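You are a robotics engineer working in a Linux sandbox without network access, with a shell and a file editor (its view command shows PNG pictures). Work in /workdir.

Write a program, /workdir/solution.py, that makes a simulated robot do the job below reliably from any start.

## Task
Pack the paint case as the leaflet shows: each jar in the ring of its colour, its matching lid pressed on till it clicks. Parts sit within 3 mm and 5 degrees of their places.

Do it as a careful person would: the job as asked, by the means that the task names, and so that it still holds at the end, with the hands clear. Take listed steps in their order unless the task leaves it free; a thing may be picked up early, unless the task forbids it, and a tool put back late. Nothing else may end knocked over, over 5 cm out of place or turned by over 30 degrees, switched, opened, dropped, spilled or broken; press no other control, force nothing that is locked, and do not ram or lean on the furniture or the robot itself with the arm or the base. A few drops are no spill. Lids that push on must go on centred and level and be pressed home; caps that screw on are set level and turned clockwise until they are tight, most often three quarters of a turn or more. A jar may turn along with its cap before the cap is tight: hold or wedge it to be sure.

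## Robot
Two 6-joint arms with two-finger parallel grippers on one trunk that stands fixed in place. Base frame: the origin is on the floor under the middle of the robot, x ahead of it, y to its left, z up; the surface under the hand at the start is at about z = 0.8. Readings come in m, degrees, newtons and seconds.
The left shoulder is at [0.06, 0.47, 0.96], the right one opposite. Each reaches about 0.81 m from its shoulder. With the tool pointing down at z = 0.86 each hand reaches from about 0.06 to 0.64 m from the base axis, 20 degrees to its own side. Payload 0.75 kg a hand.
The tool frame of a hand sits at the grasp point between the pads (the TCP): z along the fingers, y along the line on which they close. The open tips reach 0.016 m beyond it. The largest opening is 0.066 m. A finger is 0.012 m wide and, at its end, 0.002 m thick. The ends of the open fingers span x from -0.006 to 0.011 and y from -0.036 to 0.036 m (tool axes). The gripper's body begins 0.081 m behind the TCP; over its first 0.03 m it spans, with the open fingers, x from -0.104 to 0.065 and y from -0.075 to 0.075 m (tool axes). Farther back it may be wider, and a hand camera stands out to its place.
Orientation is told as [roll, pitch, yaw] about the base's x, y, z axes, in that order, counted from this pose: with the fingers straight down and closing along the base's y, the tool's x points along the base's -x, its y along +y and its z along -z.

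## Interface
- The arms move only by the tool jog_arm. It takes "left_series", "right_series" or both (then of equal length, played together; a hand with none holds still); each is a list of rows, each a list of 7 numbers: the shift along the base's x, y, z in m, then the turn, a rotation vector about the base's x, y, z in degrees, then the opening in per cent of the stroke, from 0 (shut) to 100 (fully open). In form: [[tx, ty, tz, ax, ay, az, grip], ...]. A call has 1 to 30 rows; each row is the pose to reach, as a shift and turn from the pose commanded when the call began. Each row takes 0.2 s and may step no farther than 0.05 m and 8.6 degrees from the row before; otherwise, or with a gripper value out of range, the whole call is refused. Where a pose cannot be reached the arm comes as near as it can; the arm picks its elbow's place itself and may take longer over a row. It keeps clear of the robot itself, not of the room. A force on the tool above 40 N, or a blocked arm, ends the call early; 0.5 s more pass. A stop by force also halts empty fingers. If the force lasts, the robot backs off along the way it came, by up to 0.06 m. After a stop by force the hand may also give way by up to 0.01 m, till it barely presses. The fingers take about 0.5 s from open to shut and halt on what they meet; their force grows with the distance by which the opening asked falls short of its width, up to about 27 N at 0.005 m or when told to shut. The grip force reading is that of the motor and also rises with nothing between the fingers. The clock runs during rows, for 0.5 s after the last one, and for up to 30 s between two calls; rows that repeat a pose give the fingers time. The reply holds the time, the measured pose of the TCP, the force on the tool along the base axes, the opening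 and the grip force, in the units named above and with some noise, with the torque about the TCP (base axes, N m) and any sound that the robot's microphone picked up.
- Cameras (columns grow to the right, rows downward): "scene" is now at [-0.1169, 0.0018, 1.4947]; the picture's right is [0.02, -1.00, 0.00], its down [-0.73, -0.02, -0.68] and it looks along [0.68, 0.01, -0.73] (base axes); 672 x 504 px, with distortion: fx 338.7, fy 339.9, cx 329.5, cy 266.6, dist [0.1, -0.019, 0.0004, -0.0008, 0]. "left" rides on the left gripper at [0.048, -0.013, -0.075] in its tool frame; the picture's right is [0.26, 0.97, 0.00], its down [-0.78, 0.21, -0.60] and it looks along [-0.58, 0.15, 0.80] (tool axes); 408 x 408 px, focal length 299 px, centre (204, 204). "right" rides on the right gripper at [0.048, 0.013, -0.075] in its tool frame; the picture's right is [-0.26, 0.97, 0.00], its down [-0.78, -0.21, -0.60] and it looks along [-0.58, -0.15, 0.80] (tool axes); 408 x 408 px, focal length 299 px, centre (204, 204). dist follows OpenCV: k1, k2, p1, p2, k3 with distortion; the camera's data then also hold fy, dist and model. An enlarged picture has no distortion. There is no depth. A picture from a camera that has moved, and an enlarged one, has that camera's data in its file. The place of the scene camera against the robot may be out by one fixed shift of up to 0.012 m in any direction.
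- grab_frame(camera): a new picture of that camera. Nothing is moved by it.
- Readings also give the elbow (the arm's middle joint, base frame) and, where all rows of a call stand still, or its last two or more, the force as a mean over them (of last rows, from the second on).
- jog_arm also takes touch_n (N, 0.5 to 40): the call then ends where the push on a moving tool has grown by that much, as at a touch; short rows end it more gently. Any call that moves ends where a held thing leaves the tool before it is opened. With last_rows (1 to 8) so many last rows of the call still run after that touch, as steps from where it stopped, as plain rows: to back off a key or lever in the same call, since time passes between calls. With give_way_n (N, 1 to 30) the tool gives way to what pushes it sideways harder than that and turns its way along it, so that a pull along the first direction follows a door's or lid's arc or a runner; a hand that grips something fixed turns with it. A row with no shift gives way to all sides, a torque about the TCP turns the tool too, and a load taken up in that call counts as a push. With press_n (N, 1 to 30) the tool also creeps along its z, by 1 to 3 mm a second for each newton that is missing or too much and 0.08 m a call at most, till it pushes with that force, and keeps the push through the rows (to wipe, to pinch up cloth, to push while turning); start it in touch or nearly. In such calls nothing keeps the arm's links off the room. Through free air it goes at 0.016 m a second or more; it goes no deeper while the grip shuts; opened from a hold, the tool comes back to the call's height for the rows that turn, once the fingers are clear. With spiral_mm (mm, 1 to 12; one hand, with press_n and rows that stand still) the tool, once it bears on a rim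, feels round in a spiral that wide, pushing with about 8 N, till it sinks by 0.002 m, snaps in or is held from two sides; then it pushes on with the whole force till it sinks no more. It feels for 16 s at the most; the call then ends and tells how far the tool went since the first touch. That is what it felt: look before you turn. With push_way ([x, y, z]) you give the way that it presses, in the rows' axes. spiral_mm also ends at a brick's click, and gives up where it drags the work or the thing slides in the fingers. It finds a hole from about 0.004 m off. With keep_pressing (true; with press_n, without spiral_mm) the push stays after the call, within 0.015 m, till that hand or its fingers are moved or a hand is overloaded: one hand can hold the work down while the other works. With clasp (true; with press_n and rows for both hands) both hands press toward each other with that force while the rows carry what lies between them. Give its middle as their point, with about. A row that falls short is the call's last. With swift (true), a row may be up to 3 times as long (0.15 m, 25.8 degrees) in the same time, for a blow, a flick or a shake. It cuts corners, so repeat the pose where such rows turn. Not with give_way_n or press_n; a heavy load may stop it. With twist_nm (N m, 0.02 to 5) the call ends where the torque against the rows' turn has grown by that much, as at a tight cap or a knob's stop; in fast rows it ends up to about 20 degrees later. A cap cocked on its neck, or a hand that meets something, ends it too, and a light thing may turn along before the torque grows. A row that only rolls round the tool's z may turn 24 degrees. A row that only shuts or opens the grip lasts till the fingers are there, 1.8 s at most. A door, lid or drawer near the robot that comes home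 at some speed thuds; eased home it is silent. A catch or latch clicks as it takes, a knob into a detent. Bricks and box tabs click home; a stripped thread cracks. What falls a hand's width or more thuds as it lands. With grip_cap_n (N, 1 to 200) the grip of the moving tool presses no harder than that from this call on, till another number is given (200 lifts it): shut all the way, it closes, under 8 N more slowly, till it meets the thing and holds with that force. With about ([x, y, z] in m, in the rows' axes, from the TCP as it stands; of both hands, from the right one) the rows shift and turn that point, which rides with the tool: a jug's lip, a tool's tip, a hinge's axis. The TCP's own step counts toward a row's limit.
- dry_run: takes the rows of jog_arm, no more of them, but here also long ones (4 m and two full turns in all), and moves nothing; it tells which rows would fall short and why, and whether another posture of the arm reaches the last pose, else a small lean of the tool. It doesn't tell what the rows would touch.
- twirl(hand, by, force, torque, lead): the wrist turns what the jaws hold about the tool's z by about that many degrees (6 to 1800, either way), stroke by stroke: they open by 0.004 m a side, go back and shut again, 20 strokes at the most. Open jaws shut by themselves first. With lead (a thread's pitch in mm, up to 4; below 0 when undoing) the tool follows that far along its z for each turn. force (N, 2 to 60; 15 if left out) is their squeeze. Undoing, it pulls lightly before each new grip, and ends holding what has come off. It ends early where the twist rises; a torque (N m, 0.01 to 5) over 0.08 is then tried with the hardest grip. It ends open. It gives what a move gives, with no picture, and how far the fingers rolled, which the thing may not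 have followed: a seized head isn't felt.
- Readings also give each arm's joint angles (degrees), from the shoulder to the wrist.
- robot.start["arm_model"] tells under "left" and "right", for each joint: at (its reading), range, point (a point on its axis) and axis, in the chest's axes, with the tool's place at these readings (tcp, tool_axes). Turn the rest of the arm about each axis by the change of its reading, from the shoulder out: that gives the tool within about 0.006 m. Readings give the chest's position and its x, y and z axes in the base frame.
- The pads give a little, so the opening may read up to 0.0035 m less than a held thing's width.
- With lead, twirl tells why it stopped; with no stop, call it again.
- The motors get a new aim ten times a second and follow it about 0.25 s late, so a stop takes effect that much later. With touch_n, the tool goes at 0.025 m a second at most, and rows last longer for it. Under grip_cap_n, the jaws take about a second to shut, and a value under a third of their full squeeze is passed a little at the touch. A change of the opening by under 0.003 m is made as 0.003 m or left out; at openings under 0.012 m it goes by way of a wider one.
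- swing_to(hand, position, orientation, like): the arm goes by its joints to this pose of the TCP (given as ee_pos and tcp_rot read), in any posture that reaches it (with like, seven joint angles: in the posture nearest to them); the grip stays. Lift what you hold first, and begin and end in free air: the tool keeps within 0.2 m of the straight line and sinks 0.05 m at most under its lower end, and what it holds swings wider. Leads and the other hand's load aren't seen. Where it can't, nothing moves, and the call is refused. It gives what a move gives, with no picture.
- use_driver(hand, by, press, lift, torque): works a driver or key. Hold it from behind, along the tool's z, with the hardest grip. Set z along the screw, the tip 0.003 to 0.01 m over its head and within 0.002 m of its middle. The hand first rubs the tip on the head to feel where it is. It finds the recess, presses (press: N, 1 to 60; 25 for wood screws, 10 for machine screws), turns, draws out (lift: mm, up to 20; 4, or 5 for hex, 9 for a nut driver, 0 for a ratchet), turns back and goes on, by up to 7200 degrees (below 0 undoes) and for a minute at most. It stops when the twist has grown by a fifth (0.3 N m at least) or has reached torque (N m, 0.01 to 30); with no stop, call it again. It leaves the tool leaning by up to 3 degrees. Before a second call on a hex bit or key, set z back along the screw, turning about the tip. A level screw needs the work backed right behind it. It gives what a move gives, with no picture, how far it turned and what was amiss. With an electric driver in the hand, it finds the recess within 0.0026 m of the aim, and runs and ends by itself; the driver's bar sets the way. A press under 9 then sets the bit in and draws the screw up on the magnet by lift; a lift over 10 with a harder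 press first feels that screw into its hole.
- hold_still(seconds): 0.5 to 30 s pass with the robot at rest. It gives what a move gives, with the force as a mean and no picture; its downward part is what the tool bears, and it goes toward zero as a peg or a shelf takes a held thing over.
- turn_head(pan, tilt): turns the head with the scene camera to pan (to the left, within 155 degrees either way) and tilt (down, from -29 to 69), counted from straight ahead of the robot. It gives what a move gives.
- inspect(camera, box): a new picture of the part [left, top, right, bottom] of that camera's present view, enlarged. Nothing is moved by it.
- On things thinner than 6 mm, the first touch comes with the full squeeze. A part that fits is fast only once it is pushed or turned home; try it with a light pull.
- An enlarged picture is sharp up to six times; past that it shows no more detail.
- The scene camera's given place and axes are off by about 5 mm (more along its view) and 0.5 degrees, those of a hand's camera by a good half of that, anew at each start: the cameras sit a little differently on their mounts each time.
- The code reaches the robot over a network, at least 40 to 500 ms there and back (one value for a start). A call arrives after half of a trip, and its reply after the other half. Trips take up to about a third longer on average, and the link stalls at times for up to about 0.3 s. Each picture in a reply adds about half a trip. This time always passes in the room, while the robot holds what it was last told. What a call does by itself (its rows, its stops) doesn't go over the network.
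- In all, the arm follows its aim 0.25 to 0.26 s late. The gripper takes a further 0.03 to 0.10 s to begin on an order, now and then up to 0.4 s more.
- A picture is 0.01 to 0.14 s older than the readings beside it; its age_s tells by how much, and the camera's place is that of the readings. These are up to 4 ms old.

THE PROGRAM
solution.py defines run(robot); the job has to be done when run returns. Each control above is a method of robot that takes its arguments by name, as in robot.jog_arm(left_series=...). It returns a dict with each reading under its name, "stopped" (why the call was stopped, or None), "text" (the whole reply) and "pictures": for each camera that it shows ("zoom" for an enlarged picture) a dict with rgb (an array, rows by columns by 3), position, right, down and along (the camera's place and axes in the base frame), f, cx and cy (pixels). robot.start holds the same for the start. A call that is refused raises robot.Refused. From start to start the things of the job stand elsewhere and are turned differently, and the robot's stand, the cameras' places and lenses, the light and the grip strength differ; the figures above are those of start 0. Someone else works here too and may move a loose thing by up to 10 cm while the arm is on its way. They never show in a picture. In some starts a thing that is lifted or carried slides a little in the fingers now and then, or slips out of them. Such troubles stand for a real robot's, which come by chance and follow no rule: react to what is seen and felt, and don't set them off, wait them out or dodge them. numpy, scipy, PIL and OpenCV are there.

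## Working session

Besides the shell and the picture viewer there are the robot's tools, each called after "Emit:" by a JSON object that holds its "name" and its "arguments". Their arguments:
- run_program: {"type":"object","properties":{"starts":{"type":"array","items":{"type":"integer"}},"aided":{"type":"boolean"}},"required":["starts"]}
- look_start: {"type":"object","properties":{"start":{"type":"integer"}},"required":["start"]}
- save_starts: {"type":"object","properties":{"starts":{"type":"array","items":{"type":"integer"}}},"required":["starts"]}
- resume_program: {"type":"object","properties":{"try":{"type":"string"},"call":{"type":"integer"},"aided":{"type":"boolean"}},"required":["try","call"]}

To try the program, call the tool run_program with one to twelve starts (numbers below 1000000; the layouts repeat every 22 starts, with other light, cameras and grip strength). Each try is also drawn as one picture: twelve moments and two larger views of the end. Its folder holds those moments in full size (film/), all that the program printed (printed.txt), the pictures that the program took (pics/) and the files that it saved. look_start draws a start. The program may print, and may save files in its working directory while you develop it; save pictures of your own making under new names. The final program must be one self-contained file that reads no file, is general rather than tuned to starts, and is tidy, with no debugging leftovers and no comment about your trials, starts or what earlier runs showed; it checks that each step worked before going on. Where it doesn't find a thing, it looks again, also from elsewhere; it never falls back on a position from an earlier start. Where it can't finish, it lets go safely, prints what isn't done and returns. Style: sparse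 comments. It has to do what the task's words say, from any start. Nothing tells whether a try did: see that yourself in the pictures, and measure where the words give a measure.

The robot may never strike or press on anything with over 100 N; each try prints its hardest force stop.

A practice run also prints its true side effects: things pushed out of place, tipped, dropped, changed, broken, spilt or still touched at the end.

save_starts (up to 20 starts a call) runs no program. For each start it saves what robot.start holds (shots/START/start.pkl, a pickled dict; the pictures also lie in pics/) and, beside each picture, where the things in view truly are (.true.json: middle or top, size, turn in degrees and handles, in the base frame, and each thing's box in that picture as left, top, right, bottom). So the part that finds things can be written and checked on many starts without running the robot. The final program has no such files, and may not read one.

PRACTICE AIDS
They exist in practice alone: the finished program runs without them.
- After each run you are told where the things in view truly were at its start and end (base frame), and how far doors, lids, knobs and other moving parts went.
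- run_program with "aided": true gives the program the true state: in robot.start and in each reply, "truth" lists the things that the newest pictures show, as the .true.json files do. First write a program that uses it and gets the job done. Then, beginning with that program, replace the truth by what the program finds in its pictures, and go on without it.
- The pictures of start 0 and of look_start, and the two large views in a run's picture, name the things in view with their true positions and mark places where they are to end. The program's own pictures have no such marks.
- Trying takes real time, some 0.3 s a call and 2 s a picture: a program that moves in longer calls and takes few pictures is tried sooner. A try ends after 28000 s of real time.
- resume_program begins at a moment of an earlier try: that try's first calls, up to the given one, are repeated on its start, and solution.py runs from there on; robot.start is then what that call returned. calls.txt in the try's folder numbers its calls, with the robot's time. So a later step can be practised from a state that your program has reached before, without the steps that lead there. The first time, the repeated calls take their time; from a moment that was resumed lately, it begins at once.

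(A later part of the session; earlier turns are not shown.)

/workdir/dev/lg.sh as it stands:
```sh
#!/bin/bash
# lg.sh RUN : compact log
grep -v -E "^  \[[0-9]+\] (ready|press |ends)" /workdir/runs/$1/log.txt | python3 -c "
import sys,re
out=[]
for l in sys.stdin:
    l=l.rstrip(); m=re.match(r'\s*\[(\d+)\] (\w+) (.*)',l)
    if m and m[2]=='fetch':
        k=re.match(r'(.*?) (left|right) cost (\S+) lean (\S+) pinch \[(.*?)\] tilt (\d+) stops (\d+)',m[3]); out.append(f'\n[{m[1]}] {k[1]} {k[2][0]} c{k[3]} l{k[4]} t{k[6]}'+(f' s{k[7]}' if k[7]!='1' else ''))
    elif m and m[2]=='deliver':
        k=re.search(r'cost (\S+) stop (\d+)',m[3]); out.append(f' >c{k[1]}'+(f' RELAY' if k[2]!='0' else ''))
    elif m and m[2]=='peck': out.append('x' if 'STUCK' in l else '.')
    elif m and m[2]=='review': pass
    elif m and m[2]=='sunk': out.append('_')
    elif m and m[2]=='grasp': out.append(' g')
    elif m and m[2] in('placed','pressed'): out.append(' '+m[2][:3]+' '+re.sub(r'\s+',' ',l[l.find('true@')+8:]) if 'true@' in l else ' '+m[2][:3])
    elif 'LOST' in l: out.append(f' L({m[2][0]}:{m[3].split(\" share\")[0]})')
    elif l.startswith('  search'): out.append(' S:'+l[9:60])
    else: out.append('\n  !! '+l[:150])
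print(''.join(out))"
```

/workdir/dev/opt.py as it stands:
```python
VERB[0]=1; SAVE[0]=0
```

```bash
cd /workdir && cat build.sh && wc -l src/* dev/hook.py && cat dev/hook.py && cat opt.py && cat dev/lg.sh
```

```text
#!/bin/bash
# ./build.sh            -> dev/lib.py only;  ./build.sh final -> clean solution.py;  ./build.sh a.py b.py -> solution.py with dev hooks
cd /workdir; cat src/[a-z]_*.py > dev/lib.py
if [ "$1" = final ]; then cp dev/lib.py solution.py; elif [ -n "$1" ]; then (cd dev; cat lib.py hook.py "$@") > solution.py; fi
  123 src/a_geom.py
  163 src/b_shapes.py
  158 src/c_models.py
  241 src/d_vision.py
   86 src/e_belief.py
  163 src/f_arm.py
   91 src/g_find.py
  125 src/h_plan.py
  297 src/i_cell.py
  537 src/j_job.py
   72 dev/hook.py
 2056 total


# ---- dev hook
import pickle, time
np.set_printoptions(precision=2, suppress=True, linewidth=170)
LOG = []
import builtins
TXT = open('log.txt', 'w'); SHORT = []
def print(*a):
    line = ' '.join(map(str, a)); TXT.write(line + '\n'); TXT.flush()
    if __name__ == 'sol': builtins.print(line)
    elif line[0] not in ' [': builtins.print(line[:110])
class Logged:
    def __init__(s, robot):
        s.robot = robot; s.start = robot.start; s.Refused = robot.Refused; s.n = 0; s.truth = {}; s.clock = 0
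        s.keep('start', {}, s.start)
    def keep(s, name, k, r):
        LOG.append((name, k, r)); s.clock = r.get('clock', s.clock)
        for t in r.get('truth', []):
            n = t['name']
            for w in (' pigment', 'teal stone ', 'brown binder ', 'white mixing ', 'pink brush ', 'beech paint '): n = n.replace(w, '')
            s.truth[n.replace('jar lid', 'lid')] = dict(t, call=s.n)
    def __getattr__(s, name):
        def f(**k):
            r = getattr(s.robot, name)(**k); s.n += 1; s.keep(name, k, r); return r
        return f
def dump(): pickle.dump(LOG, open('log.pkl', 'wb'))
VERB = [1]; SAVE = [0]
def trace(cell, pic, thing, sight, T, d, S, share, there):
    R = cell.robot; T2 = T @ twist(d)
    if VERB[0] > 1 or (VERB[0] and not there):
        print(f'   [{R.n}] {pic.arm.name if pic.arm else "scene"} {thing.name} share {share:.2f} paint {sight.painted(T2):.2f} d', d[:3] * 1e3, d[3:] / DEG, f'mah {np.sqrt(d @ np.linalg.solve(S, d)):.1f}', '' if there else 'LOST', '' if there or not len(sight.skin(T2)[0]) else np.percentile(pic.colour(sight.skin(T2)[0]), [20, 50, 80], axis=0).T.ravel())
    if SAVE[0]:
        k = 2 if pic.arm else 1
        if not hasattr(pic, 'dbg'): pic.dbg = cv2.resize((np.clip(pic.rgb, 0, 1) ** .7 * 255).astype('u1'), None, fx=k, fy=k, interpolation=cv2.INTER_CUBIC)[..., ::-1].copy(); pic.n = R.n
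        for u in sight.outline(T2, 1500)[1]: cv2.circle(pic.dbg, tuple(((u * k - .5) * 16).astype(int)), 11, (255, 255, 0) if there else (0, 0, 255), -1, cv2.LINE_AA, 4)
        cv2.imwrite(f'ov_{pic.n:04d}.jpg', pic.dbg)
def err(A, B):
    "A relative to B: world shift mm, world turn deg"
    return np.r_[(A[:3, 3] - B[:3, 3]) * 1e3, rotvec(A[:3, :3] @ B[:3, :3].T) / DEG]
def true_pose(R, name):
    t = R.truth[name]; return pose(rz(t['yaw'] * DEG), [*t['centre'][:2], t['foot_top_z'][0]])
def trace_search(cell, thing, found, pic):
    f = sorted([(round(float(m), 2), round(tilt(B) / DEG), tuple((B[:2, 3] * 1e3).round().astype(int).tolist())) for m, B in found], reverse=True)
    if not f or f[0][0] < .5 or cell.robot.n > 20: print('  search', pic.arm.name[0] if pic.arm else 's', thing.name, f[:3])
def true_off(cell, thing):
    "true middle of the thing in the case frame, from its goal"
    R = cell.robot
    if thing.name not in R.truth or 'case' not in R.truth: return ''
    t = R.truth[thing.name]; C = true_pose(R, 'case'); G = inv(cell.case.pose) @ cell.goal(thing)
    return f"true@{t['call']} {(carry(inv(C), np.array(t['centre'])) - carry(G, thing.shape.middle)) * 1e3} tilt {t['tilt']}"
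def note(cell, what, thing, arm, *a):
    n = cell.robot.n
    def off():
        G = cell.goal(thing); E = inv(cell.case.pose[:, :] ) @ thing.pose; G = inv(cell.case.pose) @ G; e = err(E, G)
        e[3:5] = np.cross(UP, E[:3, 2])[:2] / DEG; e[5] = wrap((heading(E[:, 0]) - heading(G[:, 0])) * thing.turns) / max(thing.turns, 1) / DEG
        return e
    lean = np.arccos(-arm.pose[2, 2].clip(-1, 1)) / DEG
    if what == 'fetch': s = f'{arm.name} cost {a[0]:.1f} lean {np.arccos(-a[1].tool[2, 2]) / DEG:.0f} pinch {carry(a[1].tool, PINCH) * 1e3} tilt {tilt(thing.pose) / DEG:.0f} stops {len(cell.route.stops)} t={time.time() - T0:.0f} clock={cell.robot.clock:.0f}'
    elif what == 'grasp': s = f'{err(arm.pose, a[0])} lean {lean:.0f} z {thing.pose[2, 3]:.4f}'
    elif what == 'deliver': s = f'cost {a[0]:.1f} stop {a[1]} w {arm.width * 1e3:.1f} ' + (str(cell.route.stops[a[1]][0][:3, 2:].T.ravel()) if a[1] else '')
    elif what == 'press': s = f'F {a[0]} above {a[1] * 1e3:.1f} drift {err(arm.pose, a[2])} read {a[3][arm.name + "_wrist_force"]} {arm.clicked} {a[3]["stopped"] or ""}'
    elif what == 'ends': s = f'{a[0] * 1e3} {off()}'
    elif what == 'peck': s = f'{a[0] * 1e3:.0f} {"STUCK" if a[1] else "ok"} {off()}'
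    elif what == 'ready': s = f'{off()} lean {lean:.0f}'
    else: s = f'{off()} {true_off(cell, thing)}'
    print(('' if what == 'fetch' else '  ') + f'[{n}] {what} {thing.name if thing else ""} {s}')
T0 = time.time(); _run = run
def run(robot):
    R = Logged(robot)
    try: _run(R)
    finally: dump(); print(f'END calls {R.n} t={time.time() - T0:.0f} clock={R.clock:.0f}')cat: opt.py: No such file or directory
```

```bash
cd /workdir && cat src/j_job.py
```

```text
# ---------------------------------------------------------------- the job

STEPS = [['pale divider'], ['dark divider'], ['muller'], ['bottle'], ['cup'], ['soap'],
         [c + ' jar' for c in RINGS], [c + ' lid' for c in RINGS]]
LID_SEAT = 37
# Heights above its place at which a part can catch on the way down, in mm.
CATCHES = {'pale divider': [RIM - FLOOR], 'dark divider': [40, RIM - FLOOR, 20], 'tool': [40],
           'jar': [INSERT - FLOOR], 'lid': [46 - LID_SEAT]}


class Lost(Trouble):
    """A thing is not where it was believed to be."""


class Aim:
    """Where to try next to get a thing in, given where it has caught so far."""
    GRID = np.mgrid[-6:7, -6:7].reshape(2, -1).T * .25 * MM

    def __init__(self, place):
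        self.place, self.drift = place, np.zeros(2)
        self.odds = np.exp(-(self.GRID ** 2).sum(1) / MM ** 2)

    def at(self, height):
        return shifted(self.place(), np.r_[self.GRID[self.odds.argmax()] - self.drift, height])

    def missed(self, B):
        miss = (B - self.place())[:2, 3]
        self.drift = np.clip(self.drift + .3 * (miss - self.GRID[self.odds.argmax()]), -MM, MM)
        self.odds *= 1 - .6 * np.exp(-((self.GRID - miss) ** 2).sum(1) / (.65 * MM) ** 2)


class Packer(Cell):
    def __init__(self, robot):
        super().__init__(robot)
        self.route, self.origin, self.outlook, self.closed = None, None, 0, set()
        self.mishaps = Trouble, robot.Refused

    def jar_of(self, thing):
        return [self.things[thing.name.replace('lid', 'jar')]] if thing.kind == 'lid' else []

    def mate(self, thing):
        """The part in the case that a thing has to fit onto, if any."""
        mates = [self.things['pale divider']] if thing.name == 'dark divider' else self.jar_of(thing)
        return [t for t in mates if t.holder is self.case]

    def goal(self, thing):
        """Where a thing belongs. It goes by its mate, once that stands in the case."""
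        word = thing.name.split()[0]
        xy = (CROSSING, 0) if thing.kind == 'divider' else BAYS.get(word) or RINGS[word]
        place = np.r_[xy, FLOOR + LID_SEAT * (thing.kind == 'lid')] * MM
        for mate in self.mate(thing):
            off = carry(mate.value, UP * mate.shape.hi[2] * .9)[:2] - place[:2]
            place[:2] += off if thing.kind == 'lid' else np.clip(.7 * off, -.6 * MM, .6 * MM)
        return self.case.pose @ pose(rz(np.pi / 2 * (word == 'dark')), place)

    def misfit(self, thing):
        """How far a thing is from its place: sideways, upward and in angle."""
        E = inv(self.goal(thing)) @ thing.pose
        shift = carry(E, thing.shape.middle) - thing.shape.middle
        yaw = wrap(heading(E[:, 0]) * thing.turns) / max(thing.turns, 1)
        return np.hypot(*shift[:2]), shift[2], np.hypot(tilt(E), yaw)

    def placed(self, thing):
        if not thing.known or thing.holder in self.arms:
            return False
        aside, above, askew = self.misfit(thing)
        if thing.kind == 'lid':
            return aside < 3 * MM and above < 6 * MM and askew < 9 * DEG
        return aside < 2.4 * MM and above < (3 if thing.kind == 'divider' else 5) * MM and askew < 4 * DEG

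    def done(self, thing):
        if thing.kind == 'lid':
            return thing in self.closed
        return self.placed(thing) or any(thing in self.jar_of(lid) for lid in self.closed)

    # ------------------------------------------------------------ looking

    def begin(self):
        for arm in self.arms:
            self.calibrate(self.picture([self.robot.start['pictures'][arm.name]], arm))
            self.park(arm)
        for tilt_down in (50, 56, 44):
            self.aim_head(0, tilt_down)
            if self.find_case(pic := self.panorama()):
                break
        else:
            raise Trouble('the case was not found')
        self.take_stock(self.balance(pic))
        for arm in self.arms:
            self.get_bearings(arm)
        for thing in self.things.values():
            if thing.grips and (not thing.known or self.doubtful(thing)):
                self.attempt(self.seek, thing)

    def aim_head(self, pan, tilt_down):
        self.robot.turn_head(pan=pan, tilt=tilt_down)
        self.overview = self.robot.grab_frame(camera='scene')['pictures']['scene']
        self.head.reset(camera_pose(self.overview), spread(8 * MM, .4 * DEG))

    def get_bearings(self, arm):
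        """Learns the errors of an arm from views of the case."""
        sightings = 0
        for yaw in (15, 65, 40, -10, 90):
            point = carry(self.case.pose, np.array([-40 + 20 * arm.side, 0, INSERT]) * MM)
            pic = self.view(arm, point, arm.side * yaw * DEG)
            sightings += bool(self.observe(pic, self.case)[0])
            if sightings == 2:
                self.balance(pic)
                return self.park(arm)
        raise Trouble(f'the {arm.name} camera does not show the case')

    def lose(self, thing):
        """Forgets where a thing is; if it was near its place, it may well be in it."""
        near = gap(thing.pose, self.goal(thing))[0] < .08
        thing.forget()
        thing.hints = [self.goal(thing)] * int(near)

    def doubtful(self, thing):
        return not thing.checked and (tilt(thing.pose) > 6 * DEG or thing.last is not None)

    def seek(self, thing):
        """Looks for a thing with the hands' cameras: where it seems to be, where it was, and along the table."""
        if thing.known:
            thing.hints, thing.holder, thing.known = [thing.pose] + thing.hints, None, False
        stray, spots = self.straying(thing), []
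        along = [self.case.pose @ pose(None, (u, v, 0)) for u in (-.27, .25, -.42, .38, 0) for v in (-.06, .07)]
        likely = [B[:2, 3] for B in thing.hints] + ([] if thing.last is None else [thing.last])
        for xy in likely + [B[:2, 3] for B in sorted(along, key=stray)]:
            if all(np.linalg.norm(xy - other) > 50 * MM for other in spots):
                spots.append(xy)
        for xy in spots[:1] + spots:
            arm = self.arms[int(xy[1] < 0)]
            self.park(self.other(arm))
            self.outlook = (self.outlook + 50) % 110
            if self.search(self.view(arm, np.r_[xy, TABLE + .02], arm.side * (self.outlook - 30) * DEG), thing):
                return
        thing.refuted += [B[:2, 3] for B in thing.hints[:1]]
        raise Lost(f'the {thing.name} was not found')

    def look(self, arm, thing, scene=True):
        """Checks the case and a thing in or over it, with the hand's camera and from above."""
        things = [self.case] + [mate for mate in self.mate(thing) if thing.holder is arm] + [thing]
        self.case.loosen([.2 * MM, .2 * MM, 0], [0, 0, .05 * DEG])
        if thing.holder is arm:
            thing.fade(1, self.slip(thing) * .1 ** 2)
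        verdicts = [self.observe(self.hand_picture(arm), *things)]
        if scene or not all(verdicts[0]):
            verdicts.append(self.observe(self.scene_picture(thing.pose[:3, 3], .11), *things))
        if not any(v[0] for v in verdicts):
            raise Lost('the case is not where it was')
        if not any(v[-1] for v in verdicts):
            if thing.holder is not arm:
                self.lose(thing)
            raise Lost(f'the {thing.name} is not to be seen')

    # ------------------------------------------------------------ taking

    def plan(self, thing):
        terrain = self.terrain(thing, *self.jar_of(thing))
        stops = [(self.goal(thing), 0)]
        route = Route(self.arms, thing, stops, terrain)
        held = thing.holder in self.arms
        if (route.next_stop(thing.holder) if held else route.start())[0] > RELAY + 1:
            if not held:
                self.map = self.panorama()
            route = Route(self.arms, thing, stops + self.spare_spots(thing, terrain, tilt(thing.pose) > 40 * DEG), terrain)
        return route

    def spare_spots(self, thing, terrain, lying):
        """Poses on free wood in which a thing can be set down for a while, each with its cost."""
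        if thing.kind == 'divider':
            return []
        reach = thing.shape.hi[0] + (12 if lying else 8) * MM
        u, v = np.mgrid[-.5:.51:.02, -.135:.1:.015].reshape(2, -1)
        outside = (abs(u) > .17 + reach) | (abs(v) > .085 + reach)
        rim = reach * np.array([rz(a)[0] for a in np.arange(12) * np.pi / 6])
        free = [(self.roughness(X[:2], reach + 6 * MM) + 2 * (terrain.far[terrain.cell(X + rim)] > 0).mean(), X[:2])
                for X in carry(self.case.pose, np.c_[u, v, 0 * u][outside])
                if not terrain.wide[terrain.cell(X + rim)].any()]
        spots = []
        for rough, xy in sorted(free, key=lambda f: f[0]):
            if rough < 1 and all(np.linalg.norm(xy - other) > 45 * MM for _, other in spots):
                spots.append((rough, xy))
        turns = [rz(heading(self.case.pose[:, 0]) + k * np.pi / 6) for k in range(3 if thing.turns else 1)]
        turns += [rz(k * np.pi / 4) @ ry(np.pi / 2) for k in range(8 * lying)]
        return [(resting(thing.shape, R, xy, TABLE), RELAY + rough) for rough, xy in spots[:30] for R in turns]

    def sight_for_grasp(self, arm, thing, number):
        """Sees a thing with the hand's camera and gives the tool's pose for a grasp of it."""
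        pic = self.hand_picture(arm)
        near = [t for t in self.known(thing) if t.grips and not t.holder and gap(t.pose, thing.pose)[0] < .075]
        thing.loosen(1 * MM, 1 * DEG)
        if not self.observe(pic, thing, *near)[0]:
            thing.forget(refuted=not thing.checked)
            raise Lost(f'the {thing.name} is not where it was')
        B = thing.pose
        if tilt(B) < 6 * DEG:
            middle = pose(None, thing.shape.middle)
            thing.value = thing.value @ middle @ pose(aligning(UP, B[2, :3])) @ inv(middle)
        costs, tools = rate(arm, thing, thing.pose, TAKE, self.terrain(thing, *self.jar_of(thing)))
        turns = np.array([gap(T, arm.pose)[1] for T in tools[number]])
        spin = np.argmin(costs[number] + 3 * turns)
        if costs[number, spin] > NEVER or turns[spin] > 45 * DEG:
            raise Trouble(f'the {thing.name} has to be taken in another way')
        return tools[number, spin]

    def fetch(self, thing):
        self.route = self.plan(thing)
        cost, arm, number = self.route.start()
        grasp = thing.grips[number]
        note(self, 'fetch', thing, arm, cost, grasp)
        if cost > 2 * CROWDED and not thing.checked:
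            return self.seek(thing)
        if cost > NEVER:
            thing.forget(refuted=True)
            raise Lost(f'the {thing.name} is out of reach')
        self.park(self.other(arm))
        costs, tools = rate(arm, thing, thing.pose, TAKE, self.route.terrain)
        arm.grip = min(grasp.width + 2 * TAKE, OPEN)
        self.hover(arm, backed(tools[number, costs[number].argmin()], 60 * MM))
        arm.straight(backed(self.sight_for_grasp(arm, thing, number), 28 * MM))
        T = self.sight_for_grasp(arm, thing, number)
        for short in (18, 6):
            arm.straight(backed(T, short * MM), 5 * MM)
        arm.straight(T, 2 * MM, free=False)
        note(self, 'grasp', thing, arm, T)
        arm.squeeze(grasp.width - 10 * MM)
        if abs(arm.width + 1.2 * MM - grasp.width) > 3 * MM:
            arm.squeeze(grasp.width + 2 * TAKE)
            thing.loosen(3 * MM, 5 * DEG)
            raise Trouble(f'the fingers did not close well on the {thing.name}')
        self.origin = T @ inv(grasp.tool)
        thing.put(self.origin, spread(1 * MM, 1.2 * DEG), arm)
        arm.load, arm.hold, thing.handled = thing, arm.width, True
        arm.anchor(arm.slack)
        arm.straight(raised(arm.pose, 45 * MM), 5 * MM)
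        self.check_hold(arm)
        thing.fade(1, self.slip(thing) * .3 ** 2)
        self.observe(self.hand_picture(arm), thing)

    def check_hold(self, arm):
        thing = arm.load
        if arm.width < arm.hold - min(6 * MM, arm.hold * .6):
            arm.load = None
            self.lose(thing)
            raise Lost(f'the {thing.name} has slipped from the fingers')

    # ------------------------------------------------------------ putting

    def deliver(self, arm):
        thing = arm.load
        cost, stop, spin = self.route.next_stop(arm)
        if cost > NEVER or stop == 0 and cost > RELAY + 2:
            self.route = self.plan(thing)
            cost, stop, spin = self.route.next_stop(arm)
        note(self, 'deliver', thing, arm, cost, stop)
        if cost > NEVER:
            self.set_down(arm, self.origin)
            raise Trouble(f'the {thing.name} has to be taken in another way')
        if stop == 0:
            self.insert(arm, lambda: self.goal(thing) @ spin)
        else:
            self.set_down(arm, self.route.stops[stop][0] @ spin)

    def carry_to(self, arm, B, step=2.5 * MM, free=False):
        """Moves the held thing straight to a pose; returns how far above that it stays."""
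        arm.straight(B @ inv(arm.load.value), step, free)
        self.check_hold(arm)
        return arm.load.pose[2, 3] - B[2, 3]

    def arrive(self, arm, B):
        arm.follow(arm.run_up(B @ inv(arm.load.value), -UP, 8 * MM))
        self.check_hold(arm)

    def set_down(self, arm, B):
        thing = arm.load
        self.travel(arm, raised(B, 30 * MM) @ inv(thing.value))
        self.check_hold(arm)
        self.observe(self.hand_picture(arm), self.case, thing)
        self.observe(self.scene_picture(thing.pose[:3, 3], .11), thing)
        self.arrive(arm, raised(B, 15 * MM))
        self.sink(arm, lambda: B, BOARD + 4 * MM)
        self.release(arm, None)
        if not self.observe(self.hand_picture(arm), thing)[0]:
            thing.forget()
            raise Lost(f'the {thing.name} has not stayed where it was set down')

    def insert(self, arm, place):
        thing, aim = arm.load, Aim(place)
        catches = np.array(CATCHES.get(thing.name) or CATCHES[thing.kind]) * MM
        self.travel(arm, aim.at(catches[0] + 14 * MM) @ inv(thing.value))
        self.check_hold(arm)
        self.look(arm, thing)
        arm.clicked = False
        for attempt in range(12):
            self.arrive(arm, aim.at(catches[0] + 4 * MM))
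            if thing.kind == 'divider' or attempt % 2 == 0:
                self.look(arm, thing)
            if self.enter(arm, aim, catches):
                break
            self.carry_to(arm, raised(thing.pose, catches[0] + 6 * MM - self.misfit(thing)[1]), 4 * MM)
        else:
            raise Trouble(f'the {thing.name} does not go in')
        if thing.kind == 'lid':
            self.press(arm, lambda: self.misfit(thing)[1])
        elif thing.kind == 'tool':
            self.centre(arm, place)
        else:
            self.sink(arm, place)
        self.release(arm, self.case)
        if thing.kind == 'lid' and arm.clicked:
            self.closed.add(thing)
        self.look(arm, thing, scene=False)
        note(self, 'placed', thing, arm)

    def enter(self, arm, aim, catches):
        """Lowers the held thing gently past each edge on which it can catch; tells if it got by them all."""
        thing = arm.load
        self.arrive(arm, aim.at(catches[0] + 3 * MM))
        note(self, 'ready', thing, arm)
        for number, catch in enumerate(catches):
            for again in range(6 if number == 2 else 1):
                if again or self.misfit(thing)[1] > catch + 7 * MM:
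                    self.carry_to(arm, aim.at(catch + 3 * MM), free=True)
                stuck = self.carry_to(arm, aim.at(catch - 3.5 * MM)) > 2 * MM
                note(self, 'peck', thing, arm, catch, stuck)
                if not stuck or arm.clicked:
                    break
                aim.missed(thing.pose)
            else:
                return False
            if thing.kind == 'divider' and catch < 30 * MM:
                thing.fade(1, self.slip(thing) * .2 ** 2)
                self.look(arm, thing)
                ends = carry(thing.pose, np.outer([-1, 1], [thing.shape.hi[0], 0, 0]))[:, 2] - aim.at(catch)[2, 3]
                note(self, 'ends', thing, arm, ends)
                if ends.max() > -1 * MM:
                    return False
        return True

    def sink(self, arm, place, doubt=4 * MM):
        """Lowers the held thing until it stands on ground that is no more than doubt above its place."""
        thing = arm.load
        target = height = thing.pose[2, 3] - place()[2, 3]
        while True:
            target = max(target - 14 * MM, doubt - MM) if target > doubt + MM else target - 3 * MM
            lag, before = self.carry_to(arm, raised(place(), target)), height
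            height = target + lag
            if height < doubt and lag > 1.2 * MM and (height < 1.5 * MM or before - height < .8 * MM) or height < -5 * MM:
                break
            if lag > 10 * MM:
                raise Trouble(f'the {thing.name} is caught on the way down')
            if thing.kind == 'tool' and height > doubt + 3 * MM and before - height > 3 * MM:
                arm.anchor(arm.slack)
                target = height
        note(self, 'sunk', thing, arm)

    def centre(self, arm, place):
        """Sets a tool down until it stands in the middle of its compartment."""
        thing, drift = arm.load, np.zeros(3)
        for tolerance in np.array([1, 1.1, 1.2, 1.4, 1.6, np.inf]) * MM:
            self.sink(arm, lambda: shifted(place(), -drift))
            if self.misfit(thing)[0] < tolerance:
                return
            drift[:2] += .4 * (thing.pose - place())[:2, 3]
            for height in (5, 4):
                self.carry_to(arm, shifted(raised(place(), height * MM), -drift), free=True)

    def press(self, arm, above):
        """Pushes a lid straight down, harder and harder until it clicks, and eases off again."""
        start, lead, relaxed = arm.pose, np.zeros(6), arm.give(1)
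        for force in range(3, 42, 4):
            if arm.clicked or above() < -3.5 * MM:
                break
            upright = arm.solve(raised(start, arm.pose[2, 3] - start[2, 3]))[0]
            lead += .6 * (upright - arm.q)
            aim = upright + lead + arm.give(force)
            reply = arm.jog([(arm.aim + aim) / 2, aim])
            note(self, 'press', arm.load, arm, force, above(), start, reply)
            if reply['stopped']:
                return
        aim = arm.q + relaxed
        arm.jog([arm.aim + (aim - arm.aim) * k / 3 for k in (1, 2, 3)])
        arm.slack = relaxed

    def press_home(self, lid):
        """Presses a lid that lies on its jar with the shut fingertips."""
        top = carry(lid.pose, UP * lid.shape.hi[2])
        turns = [pointing(yaw, lean) for yaw in np.arange(24) * np.pi / 12 for lean in np.arange(5) * 11 * DEG]
        tools = np.array([pose(R, top - R @ FINGERTIP) for R in turns])
        terrain = self.terrain(lid, *self.jar_of(lid))
        costs = np.array([ease(arm, tools, 0, terrain, TABLE) for arm in self.arms])
        a, k = np.unravel_index(costs.argmin(), costs.shape)
        arm, R = self.arms[a], turns[k]
        self.park(self.other(arm))
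        arm.grip = 0
        self.hover(arm, raised(tools[k], 25 * MM))
        self.look(arm, lid)
        T = pose(R, carry(lid.pose, UP * lid.shape.hi[2]) - R @ FINGERTIP)
        for _ in range(2):
            arm.follow(arm.run_up(raised(T, 5 * MM), -UP, 8 * MM))
        arm.clicked = False
        arm.straight(raised(T, -1 * MM), 2 * MM, free=False)
        self.press(arm, lambda: arm.pose[2, 3] - T[2, 3] + 4 * MM)
        if arm.clicked:
            self.closed.add(lid)
        arm.straight(raised(arm.pose, 30 * MM), 6 * MM)
        lid.loosen(1 * MM, 2 * DEG)
        self.look(arm, lid)
        note(self, 'pressed', lid, arm)

    def release(self, arm, holder):
        thing = arm.load
        thing.put(thing.pose, spread(1 * MM, 1.5 * DEG), holder)
        arm.load, thing.checked = None, True
        arm.squeeze(arm.width + 2 * LET_GO + 1.5 * MM)
        arm.anchor(arm.slack)
        arm.straight(raised(backed(arm.pose, 20 * MM), 30 * MM), 6 * MM)

    # ------------------------------------------------------------ the whole

    def attempt(self, step, *arguments):
        """Takes a step. If it goes wrong, gets the hands clear, looks at the table if need be, and gives False."""
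        try:
            step(*arguments)
            return True
        except self.mishaps as trouble:
            print(trouble)
            lost = isinstance(trouble, Lost)
        for arm in self.arms:
            try:
                if arm.pose[2, 3] < TABLE + .12:
                    arm.anchor(0 * arm.slack)
                    arm.straight(raised(arm.pose, 50 * MM), 6 * MM)
                if arm.load:
                    self.check_hold(arm)
            except self.mishaps:
                lost = True
        try:
            if lost:
                self.take_stock(self.panorama())
        except self.mishaps as trouble:
            print(trouble)
        return False

    def advance(self, thing):
        if not self.case.known:
            self.take_stock(self.panorama())
        elif thing.holder in self.arms:
            self.deliver(thing.holder)
        elif not thing.known or self.doubtful(thing):
            self.seek(thing)
        elif self.placed(thing):
            self.press_home(thing)
        else:
            self.fetch(thing)

    def pack(self, thing):
        troubles = 0
        for _ in range(24):
            if self.done(thing) or troubles > 6:
                break
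            troubles += (not self.attempt(self.advance, thing)) * (1 if thing.known else 2)
        for _ in range(3):
            if thing.holder in self.arms:
                self.attempt(self.set_down, thing.holder, self.origin)

    def easiest(self, things):
        """Of things that may go in any order: one with room around it, far places first."""
        def rank(thing):
            if not thing.known:
                return 2, 0
            route = Route(self.arms, thing, [(self.goal(thing), 0)], self.terrain(thing, *self.jar_of(thing)))
            picks = min(rate(arm, thing, thing.pose, TAKE, route.terrain)[0].min() for arm in self.arms)
            return int(picks > CROWDED or tilt(thing.pose) > 40 * DEG), -route.held.min()
        return min(things, key=rank) if len(things) > 1 else things[0]

    def pack_all(self):
        for step in STEPS:
            things = [self.things[name] for name in step]
            things = [t for t in things if all(self.done(jar) for jar in self.jar_of(t))]
            while things := [t for t in things if not self.done(t)]:
                thing = self.easiest(things)
                self.pack(thing)
                things.remove(thing)
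                if thing.holder in self.arms or thing.kind == 'divider' and not self.done(thing):
                    return
            if step == ['soap']:
                self.attempt(self.review)
                for thing in self.things.values():
                    if thing.kind == 'tool' and thing.holder is self.case:
                        self.pack(thing)

    def review(self):
        """Looks over all that is in the case, from above and with a hand's camera."""
        for arm in self.arms:
            self.park(arm)
        packed = [t for t in self.known() if t.holder is self.case and not any(t in self.jar_of(c) for c in self.closed)]
        for thing in packed:
            thing.loosen(.6 * MM, .6 * DEG)
        self.case.loosen([1 * MM, 1 * MM, 0], [0, 0, .3 * DEG])
        verdicts = [self.observe(self.scene_picture(raised(self.case.pose, .03)[:3, 3], .19), self.case, *packed)]
        for arm, u in zip(self.arms, (-62, CROSSING)):
            point = carry(self.case.pose, np.array([u, 0, RIM]) * MM)
            if any(gap(t.pose, pose(None, point))[0] < .08 for t in packed):
                verdicts.append(self.observe(self.view(arm, point, arm.side * 30 * DEG), self.case, *packed))
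                self.park(arm)
        for thing, *seen in list(zip([self.case] + packed, *verdicts))[1:]:
            note(self, 'review', thing, arm)
            if False in seen and True not in seen:
                self.closed.discard(thing)
                self.lose(thing)

    def undone(self):
        return [name for step in STEPS for name in step if not self.done(self.things[name])]

    def work(self):
        self.begin()
        for _ in range(3):
            self.pack_all()
            if any(arm.load for arm in self.arms):
                break
            self.attempt(self.review)
            if not self.undone():
                break


def run(robot):
    packer = Packer(robot)
    for step in [packer.work] + [functools.partial(packer.park, arm) for arm in packer.arms]:
        try:
            step()
        except packer.mishaps as trouble:
            print(trouble)
    print('Not done: ' + ', '.join(packer.undone()) if packer.undone() else 'The case is packed.')
```

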